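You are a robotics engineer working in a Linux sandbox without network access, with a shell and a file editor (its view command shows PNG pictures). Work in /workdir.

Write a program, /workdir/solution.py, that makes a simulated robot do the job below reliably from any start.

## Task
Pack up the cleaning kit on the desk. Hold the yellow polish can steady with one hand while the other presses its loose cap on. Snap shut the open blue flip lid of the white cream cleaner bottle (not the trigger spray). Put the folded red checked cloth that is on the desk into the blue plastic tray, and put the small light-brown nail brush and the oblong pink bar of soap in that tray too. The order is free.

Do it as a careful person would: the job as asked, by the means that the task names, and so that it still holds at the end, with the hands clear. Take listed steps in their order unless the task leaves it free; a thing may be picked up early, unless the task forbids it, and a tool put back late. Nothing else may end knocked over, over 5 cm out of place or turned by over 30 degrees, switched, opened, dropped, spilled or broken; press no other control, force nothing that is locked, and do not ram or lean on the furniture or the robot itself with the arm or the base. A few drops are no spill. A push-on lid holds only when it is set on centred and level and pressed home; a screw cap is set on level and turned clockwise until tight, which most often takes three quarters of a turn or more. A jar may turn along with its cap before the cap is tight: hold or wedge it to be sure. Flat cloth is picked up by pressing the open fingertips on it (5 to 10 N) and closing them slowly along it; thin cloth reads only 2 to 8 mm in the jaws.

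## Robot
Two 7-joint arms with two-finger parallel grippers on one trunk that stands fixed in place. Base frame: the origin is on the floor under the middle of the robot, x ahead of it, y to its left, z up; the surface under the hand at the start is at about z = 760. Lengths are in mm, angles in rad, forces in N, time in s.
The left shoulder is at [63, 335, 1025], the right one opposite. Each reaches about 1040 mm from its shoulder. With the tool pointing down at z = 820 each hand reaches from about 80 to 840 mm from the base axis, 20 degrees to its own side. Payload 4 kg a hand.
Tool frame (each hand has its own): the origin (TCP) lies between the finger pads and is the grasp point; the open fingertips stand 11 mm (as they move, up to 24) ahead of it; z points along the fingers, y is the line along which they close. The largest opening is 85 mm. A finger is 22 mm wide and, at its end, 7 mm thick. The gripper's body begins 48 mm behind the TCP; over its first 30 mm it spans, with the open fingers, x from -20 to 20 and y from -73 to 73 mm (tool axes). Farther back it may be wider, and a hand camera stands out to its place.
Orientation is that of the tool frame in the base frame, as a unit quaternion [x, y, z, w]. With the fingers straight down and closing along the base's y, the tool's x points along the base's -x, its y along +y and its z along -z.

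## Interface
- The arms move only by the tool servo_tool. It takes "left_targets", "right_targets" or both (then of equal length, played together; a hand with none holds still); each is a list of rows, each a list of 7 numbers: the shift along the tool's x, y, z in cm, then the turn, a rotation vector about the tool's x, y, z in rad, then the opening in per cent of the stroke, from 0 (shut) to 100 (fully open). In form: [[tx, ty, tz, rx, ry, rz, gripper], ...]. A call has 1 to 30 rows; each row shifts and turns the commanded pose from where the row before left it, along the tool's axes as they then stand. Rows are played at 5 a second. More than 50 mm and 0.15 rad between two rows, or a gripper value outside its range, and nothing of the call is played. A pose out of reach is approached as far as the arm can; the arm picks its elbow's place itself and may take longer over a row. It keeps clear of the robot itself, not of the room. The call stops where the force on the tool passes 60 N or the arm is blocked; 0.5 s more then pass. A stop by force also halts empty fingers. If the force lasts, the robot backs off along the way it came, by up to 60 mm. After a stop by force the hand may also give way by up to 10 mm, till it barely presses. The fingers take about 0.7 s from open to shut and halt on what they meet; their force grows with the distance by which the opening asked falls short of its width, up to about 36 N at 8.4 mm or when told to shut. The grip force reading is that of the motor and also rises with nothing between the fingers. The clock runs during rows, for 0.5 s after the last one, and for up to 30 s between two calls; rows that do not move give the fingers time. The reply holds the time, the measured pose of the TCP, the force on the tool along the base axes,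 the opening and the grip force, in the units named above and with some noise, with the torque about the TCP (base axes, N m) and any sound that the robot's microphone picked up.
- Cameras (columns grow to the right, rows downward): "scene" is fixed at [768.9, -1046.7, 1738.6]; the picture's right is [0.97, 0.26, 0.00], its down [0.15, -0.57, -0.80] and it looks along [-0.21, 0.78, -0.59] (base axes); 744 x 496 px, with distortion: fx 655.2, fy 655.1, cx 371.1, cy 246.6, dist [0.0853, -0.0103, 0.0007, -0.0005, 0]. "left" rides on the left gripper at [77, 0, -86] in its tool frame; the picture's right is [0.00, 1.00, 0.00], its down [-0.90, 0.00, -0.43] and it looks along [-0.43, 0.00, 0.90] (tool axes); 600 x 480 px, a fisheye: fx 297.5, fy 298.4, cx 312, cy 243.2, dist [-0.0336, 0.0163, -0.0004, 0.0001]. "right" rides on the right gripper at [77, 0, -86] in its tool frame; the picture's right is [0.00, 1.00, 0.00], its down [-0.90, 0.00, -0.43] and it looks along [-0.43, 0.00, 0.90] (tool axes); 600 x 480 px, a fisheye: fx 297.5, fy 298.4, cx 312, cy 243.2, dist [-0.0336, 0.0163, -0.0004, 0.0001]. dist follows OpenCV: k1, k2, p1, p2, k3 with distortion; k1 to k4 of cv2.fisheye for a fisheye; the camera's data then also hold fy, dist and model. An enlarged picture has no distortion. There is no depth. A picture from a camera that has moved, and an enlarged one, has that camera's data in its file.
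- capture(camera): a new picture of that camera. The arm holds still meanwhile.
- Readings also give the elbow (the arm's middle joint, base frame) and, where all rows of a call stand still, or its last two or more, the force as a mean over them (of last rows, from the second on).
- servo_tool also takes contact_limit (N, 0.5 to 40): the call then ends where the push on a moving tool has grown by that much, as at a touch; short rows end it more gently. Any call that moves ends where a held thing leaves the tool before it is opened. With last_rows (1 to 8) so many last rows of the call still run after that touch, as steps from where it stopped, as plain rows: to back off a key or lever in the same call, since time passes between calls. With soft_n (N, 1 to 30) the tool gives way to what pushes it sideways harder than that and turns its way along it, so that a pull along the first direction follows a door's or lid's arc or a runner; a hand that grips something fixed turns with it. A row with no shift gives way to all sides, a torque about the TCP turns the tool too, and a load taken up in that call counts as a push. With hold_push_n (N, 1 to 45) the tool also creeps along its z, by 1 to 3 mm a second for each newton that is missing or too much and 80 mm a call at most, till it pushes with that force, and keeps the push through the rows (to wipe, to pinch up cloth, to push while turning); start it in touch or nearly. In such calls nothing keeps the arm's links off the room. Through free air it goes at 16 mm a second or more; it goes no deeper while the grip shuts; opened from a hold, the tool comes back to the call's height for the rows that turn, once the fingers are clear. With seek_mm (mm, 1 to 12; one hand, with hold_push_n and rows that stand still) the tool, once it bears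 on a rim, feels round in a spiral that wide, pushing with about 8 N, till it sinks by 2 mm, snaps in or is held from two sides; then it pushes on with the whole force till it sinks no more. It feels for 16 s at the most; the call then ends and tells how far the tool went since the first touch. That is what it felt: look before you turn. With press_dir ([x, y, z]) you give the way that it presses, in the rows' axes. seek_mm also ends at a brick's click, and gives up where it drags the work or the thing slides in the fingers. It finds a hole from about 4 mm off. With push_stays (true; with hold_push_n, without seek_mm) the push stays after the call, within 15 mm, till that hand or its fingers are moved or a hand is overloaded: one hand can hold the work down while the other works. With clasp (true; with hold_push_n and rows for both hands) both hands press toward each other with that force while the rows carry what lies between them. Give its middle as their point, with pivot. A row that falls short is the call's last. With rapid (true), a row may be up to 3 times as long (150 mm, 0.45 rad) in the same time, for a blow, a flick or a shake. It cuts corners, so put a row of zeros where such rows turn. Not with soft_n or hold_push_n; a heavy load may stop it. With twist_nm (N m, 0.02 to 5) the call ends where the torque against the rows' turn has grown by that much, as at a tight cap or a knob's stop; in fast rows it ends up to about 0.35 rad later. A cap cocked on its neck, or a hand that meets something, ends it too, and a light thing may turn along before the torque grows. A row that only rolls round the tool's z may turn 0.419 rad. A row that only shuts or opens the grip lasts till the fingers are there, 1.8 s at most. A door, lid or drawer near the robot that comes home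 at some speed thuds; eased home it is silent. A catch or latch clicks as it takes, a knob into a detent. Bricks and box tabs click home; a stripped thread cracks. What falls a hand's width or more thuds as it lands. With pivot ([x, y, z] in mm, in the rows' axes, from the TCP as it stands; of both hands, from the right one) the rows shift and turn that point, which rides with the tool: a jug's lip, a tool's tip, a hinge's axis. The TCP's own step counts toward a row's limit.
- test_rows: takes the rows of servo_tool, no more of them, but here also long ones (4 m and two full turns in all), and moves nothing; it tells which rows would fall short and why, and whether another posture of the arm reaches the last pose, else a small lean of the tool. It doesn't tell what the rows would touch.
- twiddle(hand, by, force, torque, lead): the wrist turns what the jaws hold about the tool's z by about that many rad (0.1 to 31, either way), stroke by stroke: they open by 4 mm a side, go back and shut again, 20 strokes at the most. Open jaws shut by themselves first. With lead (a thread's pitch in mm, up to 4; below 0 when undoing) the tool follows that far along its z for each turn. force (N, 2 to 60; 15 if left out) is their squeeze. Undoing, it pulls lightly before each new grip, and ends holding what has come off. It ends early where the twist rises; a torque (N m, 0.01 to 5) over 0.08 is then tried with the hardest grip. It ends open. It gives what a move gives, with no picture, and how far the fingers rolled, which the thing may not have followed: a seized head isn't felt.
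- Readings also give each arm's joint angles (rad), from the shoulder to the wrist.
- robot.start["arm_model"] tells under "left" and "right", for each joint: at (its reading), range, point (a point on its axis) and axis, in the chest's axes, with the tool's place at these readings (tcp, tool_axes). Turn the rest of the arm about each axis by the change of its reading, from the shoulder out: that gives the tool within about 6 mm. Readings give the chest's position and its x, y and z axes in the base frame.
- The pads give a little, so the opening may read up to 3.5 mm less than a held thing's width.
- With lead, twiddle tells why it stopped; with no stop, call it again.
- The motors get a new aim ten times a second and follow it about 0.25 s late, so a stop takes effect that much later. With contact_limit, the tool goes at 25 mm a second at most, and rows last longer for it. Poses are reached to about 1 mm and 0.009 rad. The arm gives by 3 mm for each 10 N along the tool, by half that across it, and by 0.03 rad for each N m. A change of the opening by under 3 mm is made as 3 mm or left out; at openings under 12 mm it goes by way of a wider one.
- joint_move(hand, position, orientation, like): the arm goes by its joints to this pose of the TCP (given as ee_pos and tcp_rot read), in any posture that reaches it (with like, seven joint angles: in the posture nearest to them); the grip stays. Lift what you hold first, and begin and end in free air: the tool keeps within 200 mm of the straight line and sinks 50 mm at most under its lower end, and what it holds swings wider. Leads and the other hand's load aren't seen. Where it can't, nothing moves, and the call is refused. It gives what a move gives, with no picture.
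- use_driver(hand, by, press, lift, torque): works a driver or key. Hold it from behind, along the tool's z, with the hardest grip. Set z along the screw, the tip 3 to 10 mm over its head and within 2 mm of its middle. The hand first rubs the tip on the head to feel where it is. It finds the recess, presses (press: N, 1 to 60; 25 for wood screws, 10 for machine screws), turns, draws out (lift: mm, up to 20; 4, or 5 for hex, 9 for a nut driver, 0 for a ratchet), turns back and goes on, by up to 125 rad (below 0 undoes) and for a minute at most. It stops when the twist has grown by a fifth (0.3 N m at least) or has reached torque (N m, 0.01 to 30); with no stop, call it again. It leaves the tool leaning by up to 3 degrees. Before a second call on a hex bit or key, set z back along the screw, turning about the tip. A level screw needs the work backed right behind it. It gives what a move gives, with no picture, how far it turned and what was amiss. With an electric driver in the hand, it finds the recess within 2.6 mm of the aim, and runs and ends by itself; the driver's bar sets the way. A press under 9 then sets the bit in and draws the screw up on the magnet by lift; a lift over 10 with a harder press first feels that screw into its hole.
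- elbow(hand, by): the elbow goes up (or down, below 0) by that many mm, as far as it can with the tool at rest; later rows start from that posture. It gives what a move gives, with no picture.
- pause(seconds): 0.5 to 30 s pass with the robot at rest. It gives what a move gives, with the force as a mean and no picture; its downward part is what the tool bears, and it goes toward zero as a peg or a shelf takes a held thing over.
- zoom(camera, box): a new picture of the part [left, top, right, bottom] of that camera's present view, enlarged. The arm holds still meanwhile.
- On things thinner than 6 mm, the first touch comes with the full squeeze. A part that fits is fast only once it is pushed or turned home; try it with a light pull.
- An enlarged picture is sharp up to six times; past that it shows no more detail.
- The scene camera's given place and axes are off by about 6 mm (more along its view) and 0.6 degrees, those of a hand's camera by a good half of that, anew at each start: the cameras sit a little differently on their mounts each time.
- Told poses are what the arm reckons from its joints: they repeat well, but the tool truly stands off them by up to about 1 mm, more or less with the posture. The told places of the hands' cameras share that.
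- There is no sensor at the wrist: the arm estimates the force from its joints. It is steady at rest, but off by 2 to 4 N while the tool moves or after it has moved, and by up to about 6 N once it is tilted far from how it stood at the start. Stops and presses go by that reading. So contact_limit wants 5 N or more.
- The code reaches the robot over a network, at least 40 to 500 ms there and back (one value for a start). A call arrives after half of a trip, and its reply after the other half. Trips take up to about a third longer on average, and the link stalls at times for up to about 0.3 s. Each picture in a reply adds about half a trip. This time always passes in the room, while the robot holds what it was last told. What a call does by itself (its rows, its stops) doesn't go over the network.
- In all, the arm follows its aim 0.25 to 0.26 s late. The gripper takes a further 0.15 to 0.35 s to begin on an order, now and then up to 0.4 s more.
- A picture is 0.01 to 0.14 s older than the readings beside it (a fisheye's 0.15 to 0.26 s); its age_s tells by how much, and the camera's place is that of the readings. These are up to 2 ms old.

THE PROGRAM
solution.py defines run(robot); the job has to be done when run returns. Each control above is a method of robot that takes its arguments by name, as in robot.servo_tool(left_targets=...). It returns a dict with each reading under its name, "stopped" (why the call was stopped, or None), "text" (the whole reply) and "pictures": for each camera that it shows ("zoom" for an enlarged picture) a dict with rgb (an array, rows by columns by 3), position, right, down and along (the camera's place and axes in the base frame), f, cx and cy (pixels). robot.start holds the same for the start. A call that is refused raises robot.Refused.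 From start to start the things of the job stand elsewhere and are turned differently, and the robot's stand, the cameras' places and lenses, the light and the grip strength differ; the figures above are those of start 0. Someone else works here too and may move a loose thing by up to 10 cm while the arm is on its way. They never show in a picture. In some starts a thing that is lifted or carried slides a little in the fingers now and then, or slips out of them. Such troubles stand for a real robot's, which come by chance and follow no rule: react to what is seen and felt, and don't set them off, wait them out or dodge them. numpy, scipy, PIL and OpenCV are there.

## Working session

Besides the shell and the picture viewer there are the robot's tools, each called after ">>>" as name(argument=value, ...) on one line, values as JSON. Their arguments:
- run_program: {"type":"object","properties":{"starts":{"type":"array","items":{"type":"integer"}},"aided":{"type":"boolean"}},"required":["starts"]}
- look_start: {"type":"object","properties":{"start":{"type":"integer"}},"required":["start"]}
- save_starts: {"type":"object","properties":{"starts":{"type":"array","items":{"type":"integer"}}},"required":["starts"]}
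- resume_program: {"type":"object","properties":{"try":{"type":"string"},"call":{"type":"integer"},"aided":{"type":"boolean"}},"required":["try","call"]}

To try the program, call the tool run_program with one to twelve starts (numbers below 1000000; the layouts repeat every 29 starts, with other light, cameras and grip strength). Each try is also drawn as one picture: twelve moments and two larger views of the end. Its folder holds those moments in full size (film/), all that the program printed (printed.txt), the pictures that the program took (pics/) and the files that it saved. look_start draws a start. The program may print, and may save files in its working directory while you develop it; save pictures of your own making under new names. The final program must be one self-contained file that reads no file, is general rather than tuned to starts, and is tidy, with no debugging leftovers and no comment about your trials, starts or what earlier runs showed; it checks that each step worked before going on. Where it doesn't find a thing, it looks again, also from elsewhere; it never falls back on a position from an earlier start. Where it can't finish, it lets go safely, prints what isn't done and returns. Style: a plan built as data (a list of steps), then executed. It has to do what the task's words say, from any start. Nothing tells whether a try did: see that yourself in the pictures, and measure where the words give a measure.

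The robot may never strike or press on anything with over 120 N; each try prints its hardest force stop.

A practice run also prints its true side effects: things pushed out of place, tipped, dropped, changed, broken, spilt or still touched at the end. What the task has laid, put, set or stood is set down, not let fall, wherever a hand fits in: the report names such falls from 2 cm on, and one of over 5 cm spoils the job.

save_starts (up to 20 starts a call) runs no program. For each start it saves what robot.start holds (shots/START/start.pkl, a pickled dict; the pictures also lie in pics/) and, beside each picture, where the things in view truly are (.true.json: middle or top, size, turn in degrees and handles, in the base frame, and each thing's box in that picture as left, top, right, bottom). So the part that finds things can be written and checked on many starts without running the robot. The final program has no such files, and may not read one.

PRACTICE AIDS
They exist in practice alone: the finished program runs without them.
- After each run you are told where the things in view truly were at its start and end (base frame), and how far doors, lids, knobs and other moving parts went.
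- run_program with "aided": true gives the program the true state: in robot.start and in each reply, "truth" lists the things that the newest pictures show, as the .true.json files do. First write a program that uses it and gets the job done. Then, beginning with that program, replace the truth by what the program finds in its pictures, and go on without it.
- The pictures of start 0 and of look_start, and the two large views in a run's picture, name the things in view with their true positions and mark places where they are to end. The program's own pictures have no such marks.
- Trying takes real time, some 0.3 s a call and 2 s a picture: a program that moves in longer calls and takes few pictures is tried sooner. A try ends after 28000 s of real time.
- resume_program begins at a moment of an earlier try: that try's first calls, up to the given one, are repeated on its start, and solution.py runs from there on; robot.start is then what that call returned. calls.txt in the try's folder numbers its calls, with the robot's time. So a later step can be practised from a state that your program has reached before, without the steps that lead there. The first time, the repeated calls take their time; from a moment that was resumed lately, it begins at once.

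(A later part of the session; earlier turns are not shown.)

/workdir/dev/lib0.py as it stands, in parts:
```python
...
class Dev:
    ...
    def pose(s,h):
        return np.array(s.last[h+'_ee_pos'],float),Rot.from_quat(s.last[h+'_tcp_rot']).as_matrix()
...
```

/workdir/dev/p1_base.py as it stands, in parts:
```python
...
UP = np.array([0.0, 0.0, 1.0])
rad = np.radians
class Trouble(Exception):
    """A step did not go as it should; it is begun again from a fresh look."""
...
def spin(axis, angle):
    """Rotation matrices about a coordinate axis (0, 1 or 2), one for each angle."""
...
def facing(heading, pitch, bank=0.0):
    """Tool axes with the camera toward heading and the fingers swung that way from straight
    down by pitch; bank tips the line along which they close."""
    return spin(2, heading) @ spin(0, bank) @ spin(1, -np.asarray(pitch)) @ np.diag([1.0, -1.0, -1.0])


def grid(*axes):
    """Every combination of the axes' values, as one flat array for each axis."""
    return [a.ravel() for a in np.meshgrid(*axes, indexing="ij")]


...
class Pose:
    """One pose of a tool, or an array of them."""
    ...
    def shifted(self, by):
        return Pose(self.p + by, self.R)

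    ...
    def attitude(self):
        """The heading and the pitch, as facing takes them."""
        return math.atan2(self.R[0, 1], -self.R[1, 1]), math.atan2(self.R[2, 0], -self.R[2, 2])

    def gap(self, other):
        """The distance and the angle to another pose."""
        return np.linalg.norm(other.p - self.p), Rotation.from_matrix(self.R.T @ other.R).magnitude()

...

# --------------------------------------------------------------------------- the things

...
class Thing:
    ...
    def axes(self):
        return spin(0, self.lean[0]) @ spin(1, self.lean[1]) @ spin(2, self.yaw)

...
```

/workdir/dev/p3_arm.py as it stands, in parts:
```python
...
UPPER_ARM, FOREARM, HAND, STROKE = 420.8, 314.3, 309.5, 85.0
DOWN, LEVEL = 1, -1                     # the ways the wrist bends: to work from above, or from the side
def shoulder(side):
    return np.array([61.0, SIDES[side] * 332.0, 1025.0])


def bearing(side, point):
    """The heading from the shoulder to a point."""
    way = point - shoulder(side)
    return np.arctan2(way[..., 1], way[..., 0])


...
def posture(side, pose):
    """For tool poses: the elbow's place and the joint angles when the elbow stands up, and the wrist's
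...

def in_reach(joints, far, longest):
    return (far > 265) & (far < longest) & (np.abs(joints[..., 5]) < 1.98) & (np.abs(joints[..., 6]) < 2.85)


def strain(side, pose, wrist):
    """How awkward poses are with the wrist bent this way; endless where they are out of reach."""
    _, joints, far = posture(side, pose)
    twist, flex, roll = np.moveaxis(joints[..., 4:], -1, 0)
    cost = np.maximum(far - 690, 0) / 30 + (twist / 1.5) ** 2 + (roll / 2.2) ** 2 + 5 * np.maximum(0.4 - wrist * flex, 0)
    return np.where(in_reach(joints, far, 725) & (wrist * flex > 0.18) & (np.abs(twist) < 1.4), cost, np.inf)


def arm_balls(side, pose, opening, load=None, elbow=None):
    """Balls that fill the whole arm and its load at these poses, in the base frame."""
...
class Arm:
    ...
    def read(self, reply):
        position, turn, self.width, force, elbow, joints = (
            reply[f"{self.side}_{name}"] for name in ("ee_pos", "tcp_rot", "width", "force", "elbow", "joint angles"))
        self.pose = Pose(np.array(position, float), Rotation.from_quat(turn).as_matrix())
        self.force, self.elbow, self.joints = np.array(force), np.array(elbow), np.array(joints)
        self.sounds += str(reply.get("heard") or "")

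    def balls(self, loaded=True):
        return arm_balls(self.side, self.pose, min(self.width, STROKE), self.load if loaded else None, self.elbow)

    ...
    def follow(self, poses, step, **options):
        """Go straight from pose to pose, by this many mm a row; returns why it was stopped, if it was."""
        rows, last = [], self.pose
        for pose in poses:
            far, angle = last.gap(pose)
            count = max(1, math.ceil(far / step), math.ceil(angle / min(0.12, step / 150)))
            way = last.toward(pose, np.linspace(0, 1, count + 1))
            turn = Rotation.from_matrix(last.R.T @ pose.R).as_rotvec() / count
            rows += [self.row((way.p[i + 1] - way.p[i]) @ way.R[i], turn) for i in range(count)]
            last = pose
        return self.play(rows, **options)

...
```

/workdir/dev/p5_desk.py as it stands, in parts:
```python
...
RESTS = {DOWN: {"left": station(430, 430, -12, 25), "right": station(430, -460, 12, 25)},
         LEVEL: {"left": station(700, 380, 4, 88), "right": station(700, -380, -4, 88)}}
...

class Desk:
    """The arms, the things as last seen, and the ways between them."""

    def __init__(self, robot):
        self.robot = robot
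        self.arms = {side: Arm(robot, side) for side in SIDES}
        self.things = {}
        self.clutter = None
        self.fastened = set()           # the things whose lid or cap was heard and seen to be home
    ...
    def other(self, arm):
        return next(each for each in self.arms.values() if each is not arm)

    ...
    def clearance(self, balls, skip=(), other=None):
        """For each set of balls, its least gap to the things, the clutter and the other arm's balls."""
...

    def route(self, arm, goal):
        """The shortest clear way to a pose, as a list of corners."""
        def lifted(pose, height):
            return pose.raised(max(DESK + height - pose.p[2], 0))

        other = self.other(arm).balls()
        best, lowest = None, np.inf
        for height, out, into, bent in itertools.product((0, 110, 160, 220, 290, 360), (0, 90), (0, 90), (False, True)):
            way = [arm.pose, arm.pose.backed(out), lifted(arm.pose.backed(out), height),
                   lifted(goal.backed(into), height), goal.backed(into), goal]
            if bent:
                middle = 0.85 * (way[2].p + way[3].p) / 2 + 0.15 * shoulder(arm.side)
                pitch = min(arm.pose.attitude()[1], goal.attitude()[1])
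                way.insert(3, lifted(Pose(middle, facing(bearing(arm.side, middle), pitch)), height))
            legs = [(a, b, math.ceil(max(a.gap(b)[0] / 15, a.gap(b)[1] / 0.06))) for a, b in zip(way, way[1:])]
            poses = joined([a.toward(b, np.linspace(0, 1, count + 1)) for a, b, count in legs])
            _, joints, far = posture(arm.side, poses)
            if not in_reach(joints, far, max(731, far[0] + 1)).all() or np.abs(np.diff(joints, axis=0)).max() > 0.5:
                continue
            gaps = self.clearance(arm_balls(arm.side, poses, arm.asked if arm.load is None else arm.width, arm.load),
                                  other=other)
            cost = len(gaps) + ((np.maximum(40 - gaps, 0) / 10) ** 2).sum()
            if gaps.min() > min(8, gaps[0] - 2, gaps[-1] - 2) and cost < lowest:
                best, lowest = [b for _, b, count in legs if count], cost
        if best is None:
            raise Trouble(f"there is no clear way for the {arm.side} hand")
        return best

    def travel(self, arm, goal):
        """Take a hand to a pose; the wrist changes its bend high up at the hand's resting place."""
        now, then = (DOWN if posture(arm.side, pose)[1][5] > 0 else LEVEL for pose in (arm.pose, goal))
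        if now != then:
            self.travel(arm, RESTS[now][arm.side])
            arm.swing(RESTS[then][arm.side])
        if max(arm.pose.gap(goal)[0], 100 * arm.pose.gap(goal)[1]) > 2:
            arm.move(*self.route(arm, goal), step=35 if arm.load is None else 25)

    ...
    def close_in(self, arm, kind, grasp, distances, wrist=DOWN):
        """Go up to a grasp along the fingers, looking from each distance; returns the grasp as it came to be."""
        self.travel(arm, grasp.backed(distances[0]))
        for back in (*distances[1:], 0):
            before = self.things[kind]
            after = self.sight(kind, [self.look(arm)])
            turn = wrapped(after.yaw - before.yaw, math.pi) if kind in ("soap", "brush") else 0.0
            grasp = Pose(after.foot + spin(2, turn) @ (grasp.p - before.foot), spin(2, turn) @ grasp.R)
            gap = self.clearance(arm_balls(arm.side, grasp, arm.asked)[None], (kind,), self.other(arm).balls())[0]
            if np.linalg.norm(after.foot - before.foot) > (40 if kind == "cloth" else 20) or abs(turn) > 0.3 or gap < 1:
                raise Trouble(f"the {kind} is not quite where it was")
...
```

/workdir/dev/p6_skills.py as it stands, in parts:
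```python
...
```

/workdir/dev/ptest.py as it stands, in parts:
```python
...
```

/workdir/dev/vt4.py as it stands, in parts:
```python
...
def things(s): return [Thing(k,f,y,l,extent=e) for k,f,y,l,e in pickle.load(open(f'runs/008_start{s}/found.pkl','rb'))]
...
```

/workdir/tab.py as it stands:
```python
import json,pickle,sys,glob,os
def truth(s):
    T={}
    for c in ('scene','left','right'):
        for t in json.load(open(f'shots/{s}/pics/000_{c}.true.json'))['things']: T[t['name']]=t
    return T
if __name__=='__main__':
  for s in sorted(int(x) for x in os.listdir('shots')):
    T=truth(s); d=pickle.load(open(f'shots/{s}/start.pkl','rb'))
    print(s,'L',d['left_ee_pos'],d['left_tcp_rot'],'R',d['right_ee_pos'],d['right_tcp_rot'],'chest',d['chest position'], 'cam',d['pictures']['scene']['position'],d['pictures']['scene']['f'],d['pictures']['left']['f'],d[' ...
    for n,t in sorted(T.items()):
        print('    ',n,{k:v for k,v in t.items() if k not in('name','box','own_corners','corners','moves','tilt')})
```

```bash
            arm.creep(grasp.backed(back))
        return grasp
EOF
cat > dev/p6_skills.py <<'EOF'


# --------------------------------------------------------------------------- taking and setting down

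HELD_WIDTHS = {"soap": (46, 63), "brush": (29, 41), "cap": (44, 60), "can": (52, 61), "cloth": (1.5, 25)}
OPENINGS = {"soap": STROKE, "brush": 72}


def cheapest(options, complaint):
    """The first items of the option (cost, ...) that costs least."""
    cost, *choice = min(options, key=lambda option: option[0], default=(np.inf,))
    if not np.isfinite(cost):
        raise Trouble(complaint)
    return choice


def approach(grasps, farthest=90):
    return [grasps, grasps.backed(farthest / 2), grasps.backed(farthest)]


def check_hold(arm, kind):
    low, high = HELD_WIDTHS[kind]
    if not low < arm.width < high:
        raise Trouble(f"the {kind} is not in the {arm.side} hand, whose jaws read {arm.width:.0f} mm")


def lift(desk, arm, thing, height):
    """Raise the thing that the jaws have shut on, and check that it comes along."""
    check_hold(arm, thing.kind)
    arm.held, arm.load = thing.kind, filling(thing, arm.pose)
    del desk.things[thing.kind]
    arm.move(arm.pose.raised(height), step=15)
    check_hold(arm, thing.kind)


def lower_to_touch(arm, height):
    """Sink until something bears the load, expected with the TCP at this height.  A touch that
    comes early counts only if it comes again."""
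    for _ in range(4):
        top = arm.pose.p[2]
        touched = arm.sink(max(top - height, 0) + 10, 6, step=3)
        if not touched or arm.pose.p[2] < height + 3 or top - arm.pose.p[2] < 3:
            return touched
    return True


def release(arm, opening):
    arm.grip(opening)
    arm.held = arm.load = None


def press_home(arm, forces, travel=22):
    """Press down harder and harder until something snaps; tells whether it did."""
    for force in forces:
        if arm.sounds or not arm.sink(travel, force, step=1.5):
            break
    return bool(arm.sounds)


def tip_on(point, R, lead=0.0):
    """Poses that put the lowest edge of the shut fingertips on a point; lead picks a place along that edge."""
    edge = np.stack([-11 * np.tanh(30 * R[..., 2, 0]), lead + 0 * R[..., 2, 0], fingertip(0) + 0 * R[..., 2, 0]], axis=-1)
    return Pose(point - (R @ edge[..., None])[..., 0], R)


# --------------------------------------------------------------------------- the flip lid

def lid_stroke(bottle, R, angles):
    """Poses whose fingertips lie on the back of the lid when it stands open by these angles."""
    lead = -7 * np.sign(R[..., 1] @ bottle.axes[:, 0])
    return [tip_on(bottle.placed(HINGE + spin(1, angle) @ [-29, 0, LID_TOP + 3]), R, lead) for angle in angles]


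def view_bottle(desk, arm):
    """See the bottle's top close up from two sides."""
    top = desk.things["bottle"].placed(np.array([0, 0, 215.0]))
    headings = rad(np.arange(0, 360, 10.0))
    poses = Pose(np.tile(top, (len(headings), 1)), facing(headings, rad(46))).backed(130)
    cost = desk.rate(arm.side, [poses], STROKE, other=desk.other(arm).balls())
    first, = cheapest(zip(cost + np.roll(cost, -6), range(len(cost))), "the bottle can't be seen close up")
    views = desk.tour([(arm.side, poses[first]), (arm.side, poses[(first + 6) % len(cost)])])
    return desk.sight("bottle", views)


def shut_lid(desk):
    """Swing the lid over with the shut fingertips and press it until it clicks."""
    bottle = desk.locate("bottle")
    arm = min(desk.arms.values(), key=lambda each: np.linalg.norm(bottle.foot - shoulder(each.side)))
    desk.park(desk.other(arm))
    bottle = view_bottle(desk, arm)
    angles = np.linspace(min(max(bottle.lid + rad(32), rad(112)), rad(170)), 0, 12)
    R = facing(*grid(bottle.yaw + rad([90, -90]), rad([0, 15, 30])))
    stroke = lid_stroke(bottle, R, angles)
    cost = desk.rate(arm.side, [stroke[0].raised(55), stroke[0], stroke[-1]], 0, ("bottle",), desk.other(arm).balls())
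    R, = cheapest(zip(cost + 2 * R[:, 2, 0], R), "the flip lid is out of reach")
    desk.travel(arm, lid_stroke(bottle, R, angles)[0].raised(55))
    seen = desk.sight("bottle", [desk.look(arm)])
    if np.linalg.norm(seen.foot - bottle.foot) > 10:
        raise Trouble("the bottle is not quite where it was")
    desk.things["bottle"] = bottle
    stroke = lid_stroke(bottle, R, angles)
    arm.grip(0)
    arm.creep(stroke[0])
    arm.sounds = ""
    arm.follow(stroke[1:], 3, contact_limit=15)
    clicked = arm.pose.gap(stroke[-1])[0] < 8 and press_home(arm, (15, 28, 40, 40))
    arm.move(arm.pose.raised(60), step=15)
    arm.grip(STROKE)
    if view_bottle(desk, arm).lid < rad(25) and clicked:
        desk.fastened.add("bottle")


# --------------------------------------------------------------------------- filling the tray

FLOOR = 3.0                             # the tray's floor stands this far over the desk
GATHERED = (170, 135, 42)               # size of the cloth once it has been pinched up and set down


def in_tray(desk, kind):
    if kind not in desk.things or "tray" not in desk.things:
        return False
    thing = desk.things[kind]
    return plan_distance(desk.things["tray"].local(thing.foot), TRAY_FLOOR, 12) < (-25 if kind == "cloth" else -5)


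def berth(desk, side, thing, grasp, opening):
    """The best place in the tray for a thing that is taken by this grasp: its cost, the tool's pose
    and the thing as it will lie."""
    tray = desk.things["tray"]
    heading, pitch = grasp.attitude()
    x, y, yaw = grid(np.arange(-102, 103, 12.0), np.arange(-80, 81, 10.0), tray.yaw + rad(np.arange(0, 360, 15)))
    feet = tray.placed(np.column_stack([x, y, np.full(len(x), FLOOR)]))
    edges = Pose(feet, spin(2, yaw)).carry(ring(*thing.size[:2], CORNERS[thing.kind], 10)[::2])
    room = -plan_distance(tray.local(edges), TRAY_FLOOR, 12).max(axis=1)
    x, y, yaw, feet, edges, room = (each[room > 0] for each in (x, y, yaw, feet, edges, room))
    poses = Pose(feet + spin(2, yaw - heading) @ (grasp.p - thing.foot), facing(yaw, pitch))
    cost = desk.rate(side, [poses, poses.raised(75)], opening, (thing.kind, "cloth"), least=4)
    cost += np.maximum(8 - room, 0) / 8 - np.abs(x) / 40 + (np.abs(y) / 30 if thing.kind == "cloth" else -np.abs(y) / 60)
    for kind in ("cloth", "soap", "brush"):
        if kind != thing.kind and kind in desk.things:
            gap = distance(desk.things[kind], np.concatenate([edges, feet[:, None]], axis=1)).min(axis=1)
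            cost += np.maximum(12 - gap, 0) / 3 + np.where((gap < 3) & ("cloth" not in (kind, thing.kind)), np.inf, 0)
    best = np.argmin(cost)
    return cost[best], poses[best], replace(thing, foot=feet[best], yaw=yaw[best])


def carry_to_tray(desk, arm, thing, grasp, opening, height):
    """Bring the held thing to this height over its place in the tray; returns the pose to set it down at."""
    for _ in range(4):
        tray = desk.locate("tray")
        pose, laid = cheapest([berth(desk, arm.side, thing, grasp, opening)], f"the tray has no room for the {thing.kind}")
        desk.travel(arm, pose.raised(height))
        check_hold(arm, thing.kind)
        seen = desk.note("tray", [desk.look(each) for each in desk.arms.values()], tray) or tray
        if np.linalg.norm(seen.foot - tray.foot) < 8 and abs(wrapped(seen.yaw - tray.yaw, math.pi)) < 0.06:
            return pose, laid
    raise Trouble("the tray does not stay put")


def leave_in_tray(desk, arm, laid, opening):
    """Let go, rise and see where the thing lies."""
    release(arm, opening)
    arm.move(arm.pose.raised(75), step=15)
    desk.things[laid.kind] = laid
    arm.grip(STROKE)
    desk.travel(arm, Pose(laid.foot, facing(bearing(arm.side, laid.foot), rad(10))).backed(200))
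    desk.sight(laid.kind, [desk.look(arm)])


def stow_cloth(desk):
    """Pinch the cloth up by its middle and let it down into one end of the tray."""
    desk.locate("tray")
    cloth = desk.locate("cloth")
    heading, pitch = grid(cloth.yaw + rad([0, 90, 180, 270]), [0.0])
    grasps = Pose(np.tile(cloth.foot + 45 * UP, (len(heading), 1)), facing(heading, pitch))
    arm, grasp = cheapest([(cost + np.linalg.norm(cloth.foot - shoulder(side)) / 200, arm, grasps[i])
                           for side, arm in desk.arms.items()
                           for i, cost in enumerate(desk.rate(side, approach(grasps, 120), STROKE, ("cloth",)))],
                          "the cloth is out of reach")
    desk.park(desk.other(arm))
    desk.close_in(arm, "cloth", grasp, (130, 50))
    if not lower_to_touch(arm, DESK + 16):
        raise Trouble("the fingertips did not meet the cloth")
    arm.play([arm.row()] * 3, hold_push_n=8)
    rows = []
    for arm.asked in np.linspace(0.95 * STROKE, 0, 20):
        rows.append(arm.row())
    arm.play(rows + rows[-1:] * 3, hold_push_n=8)
    grasp = Pose(np.array([*arm.pose.p[:2], DESK + 34]), arm.pose.R)
    cloth = Thing("cloth", np.array([*arm.pose.p[:2], DESK]), grasp.attitude()[0], extent=GATHERED)
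    lift(desk, arm, cloth, 170)
    pose, laid = carry_to_tray(desk, arm, cloth, grasp, 50, 185)
    arm.follow([pose], 15, contact_limit=8)
    check_hold(arm, "cloth")
    leave_in_tray(desk, arm, laid, 50)


def bar_grasp(desk, thing, skip=()):
    """The best arm and grasp across an oblong thing, with their cost.  The jaws may stand askew to it:
    it turns to them as they shut."""
    width, height = thing.size[1], 15 if thing.kind == "soap" else 23
    flip, skew, pitch, bank, slide = grid([0, 180], [-27, -18, -9, 0, 9, 18, 27], [0, 12, 24, 34, 44, 54], [-8, 0, 8], [-14, 0, 14])
    R = facing(thing.yaw + rad(flip + skew), rad(pitch), rad(bank))
    tips = np.array([(x, y, fingertip(width)) for x in (-10, 10) for y in (-width / 2 - 6, width / 2 + 6)])
    short = 2 - height - (R[:, 2] @ tips.T).min(axis=1)
    grasps = Pose(thing.placed(np.column_stack([slide, 0 * slide, height + 0 * slide])), R).backed((short / -R[:, 2, 2])[:, None])
    price = (skew / 18) ** 2 + np.abs(bank) / 5 + np.abs(slide) / 14 + (pitch / 55) ** 2
    options = []
    for side, arm in desk.arms.items():
        cost = price + desk.rate(side, approach(grasps) + [grasps.raised(45)], OPENINGS[thing.kind], (thing.kind, *skip))
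        for tilt in np.unique(pitch):
            best = np.argmin(np.where(pitch == tilt, cost, np.inf))
            if pitch[best] == tilt:
                options.append((cost[best], arm, grasps[best]))
    for option in sorted(options, key=lambda option: option[0]):
        if np.isfinite(option[0]) and np.isfinite(berth(desk, option[1].side, thing, option[2], width + 14)[0]):
            return option
    return np.inf, None, None


def stow_bar(desk, kind):
    """Take the soap or the brush and set it down on the tray's floor."""
    desk.locate("tray")
    thing = desk.locate(kind)
    cost, arm, grasp = bar_grasp(desk, thing)
    if "can" in desk.things and cost > 3:
        freer, free_arm, free_grasp = bar_grasp(desk, thing, ("can",))
        if cost > freer + 3:
            shift_can_from(desk, np.vstack([arm_balls(free_arm.side, pose, STROKE) for pose in approach(free_grasp)]))
            cost, arm, grasp = bar_grasp(desk, thing)
    if arm is None:
        raise Trouble(f"no grasp reaches the {kind}")
    desk.park(desk.other(arm))
    arm.grip(OPENINGS[kind])
    grasp = desk.close_in(arm, kind, grasp, (90, 40))
    arm.grip(0)
    thing = replace(desk.things[kind], yaw=grasp.attitude()[0])
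    lift(desk, arm, thing, 45)
    opening = arm.width + 14
    pose, laid = carry_to_tray(desk, arm, thing, grasp, opening, 75)
    arm.follow([pose.raised(20)], 5, contact_limit=10)
    lower_to_touch(arm, pose.p[2])
    leave_in_tray(desk, arm, laid, opening)


# --------------------------------------------------------------------------- the can and its cap

CAN_GRIP, CAP_GRIP = 118.0, 34.0        # heights at which they are held, over their own undersides


def can_plan(desk, suits):
    """The arm and the grasp to hold the can by, and the least shift after which suits(arm, pose, can) holds."""
    can = desk.things["can"]
    options = []
    for side, arm in desk.arms.items():
        headings = bearing(side, can.foot) + rad(np.arange(-72, 73, 12))
        holds = Pose(np.tile(can.foot + CAN_GRIP * UP, (len(headings), 1)), facing(headings, rad(85)))
        costs = desk.rate(side, approach(holds, 120), STROKE, ("can",), wrist=LEVEL)
        for i in np.flatnonzero(np.isfinite(costs)):
            options.append((costs[i], arm, holds[i], np.zeros(3)))
            options += [(costs[i] + 3 + far / 50, arm, holds[i], spin(2, rad(way)) @ [far, 0, 0])
                        for far in (45, 90, 140, 200) for way in range(0, 360, 30)]
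    best = (np.inf,)
    for cost, arm, hold, shift in sorted(options, key=lambda option: option[0]):
        if cost >= best[0]:
            break
        if can_way_is_clear(desk, arm, hold, shift):
            total = cost + suits(arm, hold.shifted(shift), replace(can, foot=can.foot + shift))
            best = min(best, (total, arm, hold, shift), key=lambda option: option[0])
    return cheapest([best], "the can can't be held where it is needed")


def can_way_is_clear(desk, arm, hold, shift):
    can = desk.things["can"]
    way = hold.toward(hold.shifted(shift), np.linspace(0, 1, 9))
    gaps = desk.clearance(arm_balls(arm.side, way.raised(6), STROKE, filling(can, hold)), ("can",))
    return (np.isfinite(strain(arm.side, way[1:], LEVEL)).all() and gaps.min() > min(12, gaps[0] - 1)
            and desk.clutter.edge_distance(can.foot + shift) > 50) or not shift.any()


def take_can(desk, arm, hold):
    desk.park(desk.other(arm))
    desk.close_in(arm, "can", hold, (120, 60), LEVEL)
    arm.grip(0)
    check_hold(arm, "can")
    arm.held = "can"
    desk.things["can"] = Thing("can", np.array([*arm.pose.p[:2], DESK]))


def carry_can(desk, arm, shift):
    """Carry the can just clear of the desk and stand it down again, still held."""
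    if not shift.any():
        return
    start = arm.pose
    if desk.can_home is None:
        desk.can_home = desk.things["can"].foot
    arm.move(start.raised(7), start.raised(7).shifted(shift), step=10)
    desk.things["can"] = Thing("can", np.array([*arm.pose.p[:2], DESK]))
    lower_to_touch(arm, start.p[2])
    check_hold(arm, "can")


def leave_can(arm):
    release(arm, STROKE)
    arm.move(arm.pose.backed(110), step=15)


def shift_can_from(desk, balls):
    """Stand the can clear of the room that another move needs."""
    def suits(arm, pose, can):
        return 0 if (distance(can, balls[:, :3]) - balls[:, 3]).min() > 30 else np.inf

    arm, hold, shift = can_plan(desk, suits)
    take_can(desk, arm, hold)
    carry_can(desk, arm, shift)
    leave_can(arm)


def capping(desk, side, can, holder_balls):
    """The cost of the best way to cap the held can, the grasp on the cap and the pose that seats it."""
    heading, pitch = np.meshgrid(rad(np.arange(0, 360, 15)), rad([0, 12, 22, 31, 39, 46]))
    R = facing(heading.ravel(), pitch.ravel())
    picks = Pose(np.tile(desk.things["cap"].foot + CAP_GRIP * UP, (len(R), 1)), R)
    seats = picks.shifted(can.foot + CAP_SEAT * UP - desk.things["cap"].foot)
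    seat_cost = desk.rate(side, [seats, seats.raised(55)], STROKE, ("cap", "can"), holder_balls).reshape(pitch.shape)
    if not np.isfinite(seat_cost).any():
        return np.inf, None, None
    can_balls = np.column_stack([can.foot + np.array(FILLINGS["can"])[:, :3], np.array(FILLINGS["can"])[:, 3] - 6])
    pick_cost = desk.rate(side, approach(picks) + [picks.raised(45)], STROKE, ("cap", "can"),
                          np.vstack([holder_balls, can_balls])).reshape(pitch.shape)
    total = pick_cost.min(axis=1) + seat_cost.min(axis=1) + (pitch[:, 0] / rad(40)) ** 2
    row = np.argmin(total)
    pick, seat = (row * pitch.shape[1] + np.argmin(cost[row]) for cost in (pick_cost, seat_cost))
    return total[row], picks[pick], seats[seat]


def cap_and_can(desk, holder, cap):
    """The can and the cap near its top, as the holding hand's camera shows them."""
    view = desk.look(holder)
    found = []
    for thing, hides in ((desk.things["can"], [cap]), (cap, [])):
        windows = [Window(view, thing, hides, 20)]
        found.append(fitted(thing, windows, "xyz", (3, 1, 0.3)))
    return found


def cap_can(desk):
    """Hold the can with one hand; with the other set the cap on and press it home."""
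    desk.locate("can")
    desk.locate("cap")
    holder, hold, shift = can_plan(
        desk, lambda arm, pose, can: capping(desk, desk.other(arm).side, can, arm_balls(arm.side, pose, 57))[0])
    capper = desk.other(holder)
    take_can(desk, holder, hold)
    carry_can(desk, holder, shift)
    can = desk.things["can"]
    grasp, seat = cheapest([capping(desk, capper.side, can, holder.balls())], "the cap can't be brought to the can")
    desk.close_in(capper, "cap", grasp, (90, 45))
    capper.grip(47)
    lift(desk, capper, desk.things["cap"], 45)
    desk.travel(capper, seat.raised(55))
    capper.move(seat.raised(37), step=8)
    for _ in range(3):
        check_hold(capper, "cap")
        seen_can, seen_cap = cap_and_can(desk, holder, Thing("cap", capper.pose.p - CAP_GRIP * UP))
        offset = (seen_can.foot - seen_cap.foot) * [1, 1, 0]
        if np.linalg.norm(offset) < 1.2:
            break
        capper.move(capper.pose.shifted(offset), step=5)
    capper.sounds = ""
    lower_to_touch(capper, seat.p[2] + 1)
    snapped = press_home(capper, (12, 20, 28), 14)
    release(capper, STROKE)
    capper.move(capper.pose.raised(55), step=12)
    if not snapped:
        capper.grip(0)
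        top = tip_on(can.foot + (CAP_SEAT + SIZES["cap"][2]) * UP, seat.R)
        capper.move(top.raised(15), step=10)
        lower_to_touch(capper, top.p[2] + 1)
        snapped = press_home(capper, (25, 40, 40))
        capper.move(capper.pose.raised(30), step=12)
        capper.grip(STROKE)
    if snapped:
        desk.fastened.add("can")
    desk.park(capper)
    if desk.can_home is not None and can_way_is_clear(desk, holder, holder.pose, desk.can_home - can.foot):
        carry_can(desk, holder, desk.can_home - can.foot)
    leave_can(holder)


# --------------------------------------------------------------------------- the job

def get_ready(desk):
    """Turn both hands' cameras toward the desk and take stock of it."""
    for side, pose in LOOKOUTS[:2]:
        desk.arms[side].swing(pose)
    desk.survey(KINDS)


def let_go(desk):
    """After trouble: set down whatever is held, and draw back from whatever is near."""
    for arm in sorted(desk.arms.values(), key=lambda each: each.held == "can"):
        if arm.held == "can":
            leave_can(arm)
        elif arm.held:
            if arm.width > HELD_WIDTHS[arm.held][0]:
                lower_to_touch(arm, DESK + 20)
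            release(arm, STROKE)
            arm.move(arm.pose.raised(70), step=15)
        arm.grip(STROKE)


@dataclass
class Step:
    what: str
    do: callable
    done: callable


PLAN = [
    Step("look over the desk", get_ready, lambda desk: desk.clutter is not None),
    Step("snap the flip lid shut", shut_lid, lambda desk: "bottle" in desk.fastened),
    Step("put the cloth in the tray", stow_cloth, lambda desk: in_tray(desk, "cloth")),
    Step("put the soap in the tray", lambda desk: stow_bar(desk, "soap"), lambda desk: in_tray(desk, "soap")),
    Step("put the nail brush in the tray", lambda desk: stow_bar(desk, "brush"), lambda desk: in_tray(desk, "brush")),
    Step("press the cap on the can", cap_can, lambda desk: "can" in desk.fastened),
]
TRIES = 4


def attempt(desk, action):
    """Tells whether the action ran through."""
    try:
        action(desk)
        return True
    except (Trouble, desk.robot.Refused) as trouble:
        print(trouble)
        return False


def run(robot):
    desk = Desk(robot)
    for step in PLAN:
        for _ in range(TRIES):
            if step.done(desk):
                break
            if not attempt(desk, step.do):
                attempt(desk, let_go)
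    for arm in desk.arms.values():
        attempt(desk, lambda desk: desk.park(arm))
    undone = [step.what for step in PLAN if not step.done(desk)]
    print("Not done: " + "; ".join(undone) if undone else "All done.")
EOF
sed -i 's/        self.load = None                # balls round what it holds, in the tool.s axes/        self.held = None                # the kind of thing in its jaws\n        self.load = None                # balls round that thing while it is carried, in the tool'"'"'s axes/' dev/p3_arm.py
cat > dev/build.sh <<'EOF'
#!/bin/bash
cd /workdir
cat dev/p1_base.py dev/p2_vision.py dev/p4_clutter.py dev/p3_arm.py dev/p5_desk.py dev/p6_skills.py > dev/final.py
if [ "$1" = "final" ]; then cp dev/final.py solution.py; else cat dev/final.py dev/debug.py $1 > solution.py; fi
python3 -c "import ast;ast.parse(open('solution.py').read())" && wc -l dev/final.py
EOF
chmod +x dev/build.sh; touch dev/debug.py; dev/build.sh
cat > dev/ptest.py <<'EOF'
import sys,time,pickle; sys.path.insert(0,'.')
exec(open('dev/final.py').read())
from tab import truth
NAMES=dict(can='furniture polish can',cap='lid',bottle='cream cleaner',cloth='checked cloth',tray='blue plastic tray',brush='nail brush',soap='bar of soap')
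def views(s):
    d=pickle.load(open(f'runs/008_start{s}/survey.pkl','rb')); tint={}; V=[]
    for side,p,b in d['views']:
        v=View(p,tint.get(side),b); tint[side]=v.tint; V.append(v)
    return V,[Thing(k,f,y,l,extent=e) for k,f,y,l,e in pickle.load(open(f'runs/008_start{s}/found.pkl','rb'))]
CL={}
class Fake:
    def __init__(s): s.start=pickle.load(open('shots/0/start.pkl','rb'))
def setpose(arm,pose):
    arm.pose=pose; arm.elbow,arm.joints,_=posture(arm.side,pose)
def world(s):
    import copy
    T=truth(s); desk=Desk(Fake())
    if not CL: V,th=views(16); CL['c']=Clutter(V,th)
    b=np.array(T['cream cleaner flip lid']['pivot'],float)*[1,1,0]+[0,-20,760]
    c=copy.copy(CL['c']); c.XS=(c.XS[0]+b[0]-570,0); c.YS=(c.YS[0]+b[1]+300,0); desk.clutter=c
    for k,n in NAMES.items():
        if k=='bottle': desk.things[k]=Thing(k,b,rad(90),rad(80))
        elif k=='cap': desk.things[k]=Thing(k,b+[180,160,0])
        else: desk.things[k]=Thing(k,np.array([*T[n]['centre'][:2],760.]),rad(T[n].get('yaw',0)+(90 if k=='tray' else 0)))
    for a in desk.arms.values(): setpose(a,RESTS[DOWN][a.side])
    return desk
def att(p,side):
    h,pi=p.attitude(); return f"{side[0]} h{np.degrees(wrapped(h-bearing(side,p.p))):.0f} p{np.degrees(pi):.0f}"
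def go(desk,arm,goal):
    if posture(arm.side,goal)[1][5]<0<arm.joints[5]: setpose(arm,RESTS[LEVEL][arm.side])
    try: r=desk.route(arm,goal); out=''
    except Trouble: out=' NOROUTE'
    setpose(arm,goal); return out
#MAIN
for s in [int(a) for a in sys.argv[1:]] or range(20):
    desk=world(s); t0=time.process_time(); line=f'{s}:'
    cl=desk.things.pop('cloth'); g=Pose(cl.foot+34*UP,facing(0.,0.)); c,p,laid=berth(desk,'left',replace(cl,extent=GATHERED),g,50); desk.things['cloth']=laid
    line+=f' cloth {c:.1f} {desk.things["tray"].local(laid.foot)[:2].round()}'
    for k in('soap','brush'):
        th=desk.things[k]; c,arm,g=bar_grasp(desk,th); c2,a2,g2=bar_grasp(desk,th,('can',))
        line+=f' | {k} {c:.1f}/{c2:.1f}'
        if c>c2+3: arm,g=a2,g2; line+=' SHIFT'
        if arm is None: continue
        line+=' '+att(g,arm.side)+f' sk{np.degrees(wrapped(g.attitude()[0]-th.yaw,np.pi)):.0f} b{np.degrees(np.arcsin(g.R[2,1])):.0f}'+go(desk,arm,g.backed(90))
        th=replace(th,yaw=g.attitude()[0]); del desk.things[k]; setpose(arm,g.raised(45)); arm.load=filling(th,g); arm.width=th.size[1]
        c,p,laid=berth(desk,arm.side,th,g,th.size[1]+14); line+=f' >{c:.1f} {desk.things["tray"].local(laid.foot)[:2].round()}'+go(desk,arm,p.raised(75)); desk.things[k]=laid; arm.load=None
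        line+=go(desk,arm,RESTS[DOWN][arm.side])
    t1=time.process_time()
    try:
        holder,hold,shift=can_plan(desk, lambda arm, pose, can: capping(desk, desk.other(arm).side, can, arm_balls(arm.side, pose, 57))[0])
        line+=f' | hold {att(hold,holder.side)} {shift[:2].round()}'+go(desk,holder,hold.backed(120)); setpose(holder,hold.shifted(shift)); holder.width=57
        can=desk.things['can']=replace(desk.things['can'],foot=desk.things['can'].foot+shift); cp=desk.other(holder)
        c,g,seat=capping(desk,cp.side,can,holder.balls()); line+=f' cap {c:.1f} {att(g,cp.side)}'+go(desk,cp,g.backed(90))
        cp.load=filling(desk.things.pop('cap'),g); cp.width=52; setpose(cp,g.raised(45)); line+=' '+att(seat,cp.side)+go(desk,cp,seat.raised(55))
    except Trouble as e: line+=' | '+str(e)
    print(line,f't{t1-t0:.0f}+{time.process_time()-t1:.0f}',flush=True)
EOF
timeout 560 python3 dev/ptest.py
```

```text
1320 dev/final.py
0: cloth -1.2 [-54.  -0.] | soap 0.1/0.1 l h-11 p12 sk0 b0 >-2.0 [ 66. -40.] | brush 0.4/0.4 l h-30 p24 sk0 b0 >-0.1 [78. 50.] | hold l h-24 p85 [0. 0.] cap 1.2 r h63 p22 r h55 p22 t3+1
1: cloth -1.0 [-54.   0.] | soap 1.0/1.0 l h64 p24 sk-9 b0 >-2.3 [ 78. -40.] | brush 0.8/0.1 l h-15 p24 sk-9 b0 >-1.1 [78. 50.] | hold l h12 p85 [-90.   0.] cap 1.0 r h-15 p22 r h-17 p22 t3+3
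2: cloth -1.0 [54. -0.] | soap 0.3/0.3 l h-25 p24 sk0 b0 >-2.2 [-78.  40.] | brush 0.3/0.3 l h66 p0 sk0 b0 >-1.4 [-78. -50.] | hold l h-36 p85 [0. 0.] cap 4.1 r h-4 p31 r h33 p31 t4+1
3: cloth -1.1 [-54.  -0.] | soap 0.6/0.6 l h23 p24 sk-9 b0 >-2.2 [78. 40.] | brush 0.2/0.2 l h-44 p12 sk0 b0 >-1.1 [ 78. -50.] | hold l h-12 p85 [0. 0.] cap 3.4 r h48 p31 r h-31 p31 t3+1
4: cloth -1.1 [-54.   0.] | soap 1.0/0.1 l h4 p24 sk-9 b0 >-2.0 [78. 40.] | brush 0.3/0.1 l h-30 p12 sk0 b0 >-1.0 [ 78. -50.] | hold r h-36 p85 [0. 0.] cap 2.4 l h-26 p31 l h-13 p31 t3+1
5: cloth -1.0 [54.  0.] | soap 0.2/0.2 l h10 p24 sk0 b0 >-2.3 [-78.  40.] | brush 5.2/5.2 r h32 p24 sk-18 b0 >-1.6 [-78. -50.] | hold l h12 p85 [-173. -100.] cap 2.2 r h-2 p31 r h-3 p31 t3+1
6: cloth -1.1 [54. -0.] | soap 1.1/0.0 l h2 p0 sk0 b0 NOROUTE >-2.0 [-78.  20.] | brush 1.5/0.7 l h-30 p24 sk-9 b0 >0.5 [-78. -60.] | hold l h12 p85 [0. 0.] NOROUTE cap 2.4 r h0 p31 r h-8 p31 t3+1
7: cloth -1.1 [-54.   0.] | soap 1.3/1.3 l h52 p34 sk-9 b0 >-1.2 [ 78. -40.] | brush 0.3/0.3 l h43 p12 sk0 b0 >-1.7 [78. 50.] | hold l h12 p85 [0. 0.] cap 2.0 r h0 p31 r h-12 p31 t3+1
8: cloth -1.1 [54. -0.] | soap 0.4/0.4 l h29 p12 sk9 b0 >-1.9 [-78.  20.] | brush 1.0/1.0 l h-63 p24 sk9 b0 >0.9 [-78. -60.] | hold l h0 p85 [  70. -121.] cap 4.9 r h-76 p22 r h-14 p22 NOROUTE t3+2
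9: cloth -1.1 [-54.   0.] | soap 0.3/0.3 l h-72 p0 sk0 b0 >-2.0 [78. 20.] | brush 1.2/1.2 l h47 p34 sk-9 b0 >3.1 [ 66. -60.] | hold l h-36 p85 [0. 0.] cap 4.8 r h-41 p39 r h26 p39 t3+3
10: cloth -1.0 [-54.  -0.] | soap 0.2/0.2 l h-50 p0 sk0 b0 >-1.4 [ 66. -40.] | brush 6.0/6.0 l h-64 p34 sk27 b-8 >-0.2 [78. 60.] | hold l h0 p85 [-121.   70.] cap 1.5 r h34 p22 r h-20 p22 t3+2
11: cloth -0.9 [54.  0.] | soap 2.0/2.0 l h-51 p34 sk18 b0 >-1.3 [-66.  50.] | brush 0.0/0.0 l h5 p0 sk0 b0 >-1.8 [-66. -50.] | hold l h12 p85 [0. 0.] cap 1.2 r h-1 p22 r h-12 p22 t3+1
12: cloth -1.2 [-54.   0.] | soap 2.2/0.1 l h-8 p0 sk-18 b0 NOROUTE >-1.9 [78. 20.] | brush 0.9/0.9 l h-57 p24 sk9 b0 >1.7 [ 78. -60.] NOROUTE | hold r h12 p85 [0. 0.] cap 0.9 l h1 p22 l h38 p22 t3+1
13: cloth -1.1 [54. -0.] | soap 1.6/0.7 l h21 p24 sk-9 b0 >-1.3 [-78.  40.] | brush 2.3/2.3 r h1 p34 sk9 b0 >0.6 [-66. -50.] | hold r h12 p85 [0. 0.] cap 2.0 l h-15 p31 l h-70 p31 t3+1
14: cloth -1.1 [54. -0.] | soap 1.2/1.2 l h-57 p24 sk9 b0 >-1.6 [-78. -30.] | brush 0.7/0.7 l h73 p0 sk-9 b0 >-1.1 [-78.  50.] | hold l h12 p85 [-45.  78.] cap 3.7 r h45 p31 r h-6 p31 t3+2
15: cloth -1.1 [-54.  -0.] | soap 0.6/0.6 l h62 p12 sk0 b0 >-2.0 [66. 40.] | brush 0.6/0.6 l h-55 p24 sk0 b0 >-0.4 [ 78. -50.] | hold l h12 p85 [-70. 121.] cap 3.7 r h45 p31 r h-8 p31 t3+2
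16: cloth -1.1 [-54.  -0.] | soap 0.2/0.2 l h62 p0 sk0 b0 >-2.0 [78. 20.] | brush 0.0/0.0 l h25 p0 sk0 b0 >1.7 [ 78. -60.] | hold l h0 p85 [0. 0.] cap 5.7 r h29 p31 r h-18 p31 t4+3
17: cloth -1.1 [-54.  -0.] | soap 0.7/0.7 l h3 p24 sk0 b0 >-1.9 [ 78. -40.] | brush 0.2/0.2 r h14 p24 sk0 b0 >-0.3 [78. 50.] | hold r h-24 p85 [0. 0.] cap 2.8 l h-26 p31 l h1 p31 t4+1
18: cloth -0.9 [54.  0.] | soap 0.2/0.2 l h-62 p0 sk0 b0 >-0.7 [-54. -50.] | brush 0.6/0.6 l h10 p34 sk0 b0 >-1.6 [-78.  50.] | hold l h0 p85 [0. 0.] cap 1.2 r h19 p22 r h-21 p22 t3+1
19: cloth -1.1 [54. -0.] | soap 0.1/0.1 l h33 p0 sk0 b0 >-1.9 [-78. -20.] | brush 1.6/1.3 l h-6 p34 sk9 b0 >3.9 [-66.  60.] | hold l h0 p85 [-121.  -70.] cap 1.2 r h0 p22 r h-15 p22 t3+4
```

```bash
cd /workdir && cat > dev/pt2.py <<'EOF'
src=open('dev/ptest.py').read()
exec(src.split("\n#MAIN")[0])
def go(desk,arm,goal):
    if posture(arm.side,goal)[1][5]<0<arm.joints[5]: setpose(arm,RESTS[LEVEL][arm.side])
    try: r=desk.route(arm,goal); out=''
    except Trouble:
        out=' NOROUTE'; print('from',arm.pose.p.round(),np.degrees(arm.pose.attitude()).round(),posture(arm.side,arm.pose)[1].round(2),posture(arm.side,arm.pose)[2].round(),'to',goal.p.round(),np.degrees(goal.attitude()).round(),posture(arm.side,goal)[1].round(2),posture(arm.side,goal)[2].round(),'can',desk.things['can'].foot.round(),'other',desk.other(arm).pose.p.round())
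    setpose(arm,goal); return out
exec(src.split("\n#MAIN")[1])
EOF
python3 dev/pt2.py 6 8 12 | grep from
```

```text
from [ 430.  430. 1130.] [-12.  25.] [-0.48 -0.1  -0.    1.77 -0.3   1.14  0.77] 472.0 to [709.  49. 871.] [-22.   0.] [ 0.41  1.2   0.    0.35  0.    1.59 -0.03] 724.0 can [690. 168. 760.] other [ 430. -460. 1130.]
from [ 700.  380. 1130.] [ 4. 88.] [-0.08  0.41  0.    2.19  0.01 -0.99 -0.01] 351.0 to [571. 173. 888.] [-3. 85.] [ 0.62  1.14  0.    2.44 -0.6  -1.85 -0.25] 271.0 can [690. 168. 760.] other [ 430. -460. 1130.]
from [ 750. -140.  839.] [-60.  22.] [ 0.43  1.17  0.    0.6   0.39  1.35 -1.56] 703.0 to [ 802. -347. 1013.] [-15.  22.] [ 0.02  0.85  0.    0.74  0.11  1.19 -0.31] 687.0 can [ 802. -347.  760.] other [ 802. -347.  878.]
from [ 430.  430. 1130.] [-12.  25.] [-0.48 -0.1  -0.    1.77 -0.3   1.14  0.77] 472.0 to [736. 140. 871.] [-24.   0.] [0.28 1.17 0.   0.43 0.   1.55 0.14] 719.0 can [710. 241. 760.] other [ 430. -460. 1130.]
from [803. 340. 832.] [-56.  24.] [-0.17  1.13  0.    0.74 -0.42  1.13  1.3 ] 687.0 to [529. -30. 865.] [-123.   24.] [ 0.45  0.86  0.    1.21 -0.45  1.16  1.9 ] 607.0 can [710. 241. 760.] other [ 430. -460. 1130.]
```

```bash
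cd /workdir && python3 - <<'EOF'
s=open('dev/p1_base.py').read()
a=s.index('    def gap(self, other):'); b=s.index('# --------------------------------------------------------------------------- the things')
s=s[:a]+'''    def turn_to(self, other):
        """The rotation vector that leads to another pose, in this one's axes."""
        return Rotation.from_matrix(np.swapaxes(self.R, -1, -2) @ other.R).as_rotvec()

    def gap(self, other):
        """The distance and the angle to another pose."""
        return np.linalg.norm(other.p - self.p, axis=-1), np.linalg.norm(self.turn_to(other), axis=-1)

    def toward(self, other, count):
        """This many poses, evenly spaced from this one to another, along a new first axis."""
        turns = np.linspace(0, self.turn_to(other), count)
        turns = Rotation.from_rotvec(turns.reshape(-1, 3)).as_matrix().reshape(turns.shape + (3,))
        return Pose(np.linspace(self.p, other.p, count), self.R @ turns)


def turned_about(point, R):
    """Poses that share one point."""
    return Pose(np.tile(point, (len(R), 1)), R)


'''+s[b:]
open('dev/p1_base.py','w').write(s)
s=open('dev/p3_arm.py').read()
s=s.replace("way = last.toward(pose, np.linspace(0, 1, count + 1))\n            turn = Rotation.from_matrix(last.R.T @ pose.R).as_rotvec() / count","way, turn = last.toward(pose, count + 1), last.turn_to(pose) / count")
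s=s.replace('''def in_reach(joints, far, longest):
    return (far > 265) & (far < longest) & (np.abs(joints[..., 5]) < 1.98) & (np.abs(joints[..., 6]) < 2.85)
''','''def in_reach(joints, far, margin):
    return (far > 262 + 3 * margin) & (far < 731 - margin) & (np.abs(joints[..., 5:]) < [1.98, 2.85]).all(axis=-1)
''').replace("in_reach(joints, far, 725)","in_reach(joints, far, 7)")
open('dev/p3_arm.py','w').write(s)
s=open('dev/p5_desk.py').read()
a=s.index('    def route(self, arm, goal):'); b=s.index('    def travel(self')
s=s[:a]+'''    def route(self, arm, goal):
        """A short clear way to a pose, as a list of corners: one near its start, one near its end, and the end."""
        other = self.other(arm).balls()

        def gaps_at(poses):
            return self.clearance(arm_balls(arm.side, poses, min(arm.width, STROKE), arm.load), other=other)

        def length(start, end):
            far, angle = start.gap(end)
            return np.maximum(far, 250 * angle)

        def toll(start, end, count):
            poses = start.toward(end, count)
            _, joints, far = posture(arm.side, poses)
            gaps = gaps_at(poses)
            sound = ((in_reach(joints, far, 0) & (gaps > least))[1:] & (np.abs(np.diff(joints, axis=0)).max(axis=-1) < 0.6))
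            return np.where(sound.all(axis=0), length(start, end) * (1 + (np.maximum(4 - gaps / 10, 0) ** 2).mean(axis=0)), np.inf)

        least = min(8, gaps_at(arm.pose[None])[0] - 2, gaps_at(goal[None])[0] - 2)
        outs, ins = ways_out(arm.side, arm.pose), ways_out(arm.side, goal)
        i, j = grid(np.arange(len(outs.p)), np.arange(len(ins.p)))
        ends = toll(arm.pose[None], outs, 14)[i] + toll(goal[None], ins, 14)[j]
        bound = ends + length(outs[i], ins[j])
        order = np.argsort(bound)[:np.isfinite(bound).sum()]
        best, lowest = None, np.inf
        for batch in np.array_split(order, len(order) // 30 + 1):
            if not len(batch) or bound[batch[0]] > 0.85 * lowest:
                break
            cost = ends[batch] + toll(outs[i[batch]], ins[j[batch]], 32)
            if cost.min() < lowest:
                best, lowest = batch[np.argmin(cost)], cost.min()
        if best is None:
            raise Trouble(f"there is no clear way for the {arm.side} hand")
        return outs[i[best]], ins[j[best]], goal

'''+s[b:]
s=s.replace('''class Desk:''','''def ways_out(side, pose):
    """Poses round and above one, turned as it is or squarely away from the shoulder."""
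    ahead, across, rise, square = grid([60, 0, -80, -160], [-110, 0, 110], [0, 60, 130, 200, 280], [False, True])
    points = pose.p + np.column_stack([ahead, across, rise]) @ spin(2, bearing(side, pose.p)).T
    squared = facing(bearing(side, points), max(pose.attitude()[1], rad(25)))
    return Pose(points, np.where(square[:, None, None], squared, pose.R))


class Desk:''')
s=s.replace("gap = self.clearance(arm_balls(arm.side, grasp, arm.asked)[None], (kind,), self.other(arm).balls())[0]","gap = self.clearance(arm_balls(arm.side, grasp[None], arm.asked), (kind,), self.other(arm).balls())[0]")
open('dev/p5_desk.py','w').write(s)
s=open('dev/p3_arm.py').read()
s=s.replace('''            count = max(1, math.ceil(far / step), math.ceil(angle / min(0.12, step / 150)))
''','''            if far < 0.1 and angle < 0.001:
                continue
            count = math.ceil(max(far / step, angle / min(0.12, step / 150)))
''')
open('dev/p3_arm.py','w').write(s)
s=open('dev/p6_skills.py').read()
s=s.replace("hold.toward(hold.shifted(shift), np.linspace(0, 1, 9))","hold.toward(hold.shifted(shift), 9)")
s=s.replace("Pose(np.tile(top, (len(headings), 1)), facing(headings, rad(46)))","turned_about(top, facing(headings, rad(46)))")
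s=s.replace('''    heading, pitch = grid(cloth.yaw + rad([0, 90, 180, 270]), [0.0])
    grasps = Pose(np.tile(cloth.foot + 45 * UP, (len(heading), 1)), facing(heading, pitch))''','''    grasps = turned_about(cloth.foot + 45 * UP, facing(cloth.yaw + rad([0, 90, 180, 270]), 0))''')
s=s.replace("Pose(np.tile(can.foot + CAN_GRIP * UP, (len(headings), 1)), facing(headings, rad(85)))","turned_about(can.foot + CAN_GRIP * UP, facing(headings, rad(85)))")
s=s.replace('''Pose(np.tile(desk.things["cap"].foot + CAP_GRIP * UP, (len(R), 1)), R)''','''turned_about(desk.things["cap"].foot + CAP_GRIP * UP, R)''')
open('dev/p6_skills.py','w').write(s)
s=open('dev/ptest.py').read()
s=s.replace("try: r=desk.route(arm,goal); out=''","t=time.process_time()\n    try: r=desk.route(arm,goal); w=[arm.pose,*r]; g=min(desk.clearance(arm_balls(arm.side,a.toward(b,40),min(arm.width,85),arm.load),other=desk.other(arm).balls()).min() for a,b in zip(w,w[1:])); out=f'(g{g:.0f},z{max(q.p[2] for q in r):.0f},{time.process_time()-t:.0f}s)' if g<15 or time.process_time()-t>2 else ''")
open('dev/ptest.py','w').write(s)
EOF
dev/build.sh; timeout 560 python3 dev/ptest.py 1 5 6 8 12 13 16
```

```text
1340 dev/final.py
1: cloth -1.0 [-54.   0.] | soap 1.0/1.0 l h64 p24 sk-9 b0 >-2.3 [ 78. -40.] | brush 0.8/0.1 l h-15 p24 sk-9 b0 >-1.1 [78. 50.] | hold l h12 p85 [-90.   0.] cap 1.0 r h-15 p22 r h-17 p22(g13,z1073,0s) t3+3
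5: cloth -1.0 [54.  0.] | soap 0.2/0.2 l h10 p24 sk0 b0 >-2.3 [-78.  40.] | brush 5.2/5.2 r h32 p24 sk-18 b0 >-1.6 [-78. -50.] | hold l h12 p85 [-173. -100.] cap 2.2 r h-2 p31 r h-3 p31(g13,z1039,0s) t3+2
6: cloth -1.1 [54. -0.] | soap 1.7/0.0 l h2 p12 sk0 b-8 >-2.2 [-78. -40.] | brush 1.5/0.7 l h-30 p24 sk-9 b0 >-0.8 [-78.  50.] | hold l h24 p85 [0. 0.] cap 2.6 r h0 p31 r h-8 p31(g13,z1073,0s) t4+1
8: cloth -1.1 [54. -0.] | soap 0.4/0.4 l h29 p12 sk9 b0 >-1.9 [-78.  20.] | brush 1.0/1.0 l h-63 p24 sk9 b0 >0.9 [-78. -60.] | hold l h0 p85 [  70. -121.] cap 4.9 r h-76 p22 r h-14 p22(g13,z1073,0s) t3+2
12: cloth -1.2 [-54.   0.] | soap 2.2/0.1 l h-8 p0 sk-18 b0 >-1.9 [78. 20.] | brush 0.9/0.9 l h-57 p24 sk9 b0 >1.7 [ 78. -60.] | hold r h12 p85 [0. 0.] cap 0.9 l h1 p22 l h38 p22(g13,z1073,0s) t4+1
13: cloth -1.1 [54. -0.] | soap 1.6/0.7 l h21 p24 sk-9 b0 >-1.3 [-78.  40.] | brush 2.3/2.3 r h1 p34 sk9 b0 >0.6 [-66. -50.] | hold r h12 p85 [0. 0.] cap 2.0 l h-15 p31 l h-70 p31(g13,z1073,0s) t4+1
16: cloth -1.1 [-54.  -0.] | soap 0.2/0.2 l h62 p0 sk0 b0 >-2.0 [78. 20.] | brush 0.0/0.0 l h25 p0 sk0 b0 >1.7 [ 78. -60.] | hold l h0 p85 [0. 0.] cap 5.7 r h29 p31(g14,z1130,0s) r h-18 p31(g13,z1073,0s) t5+3
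```

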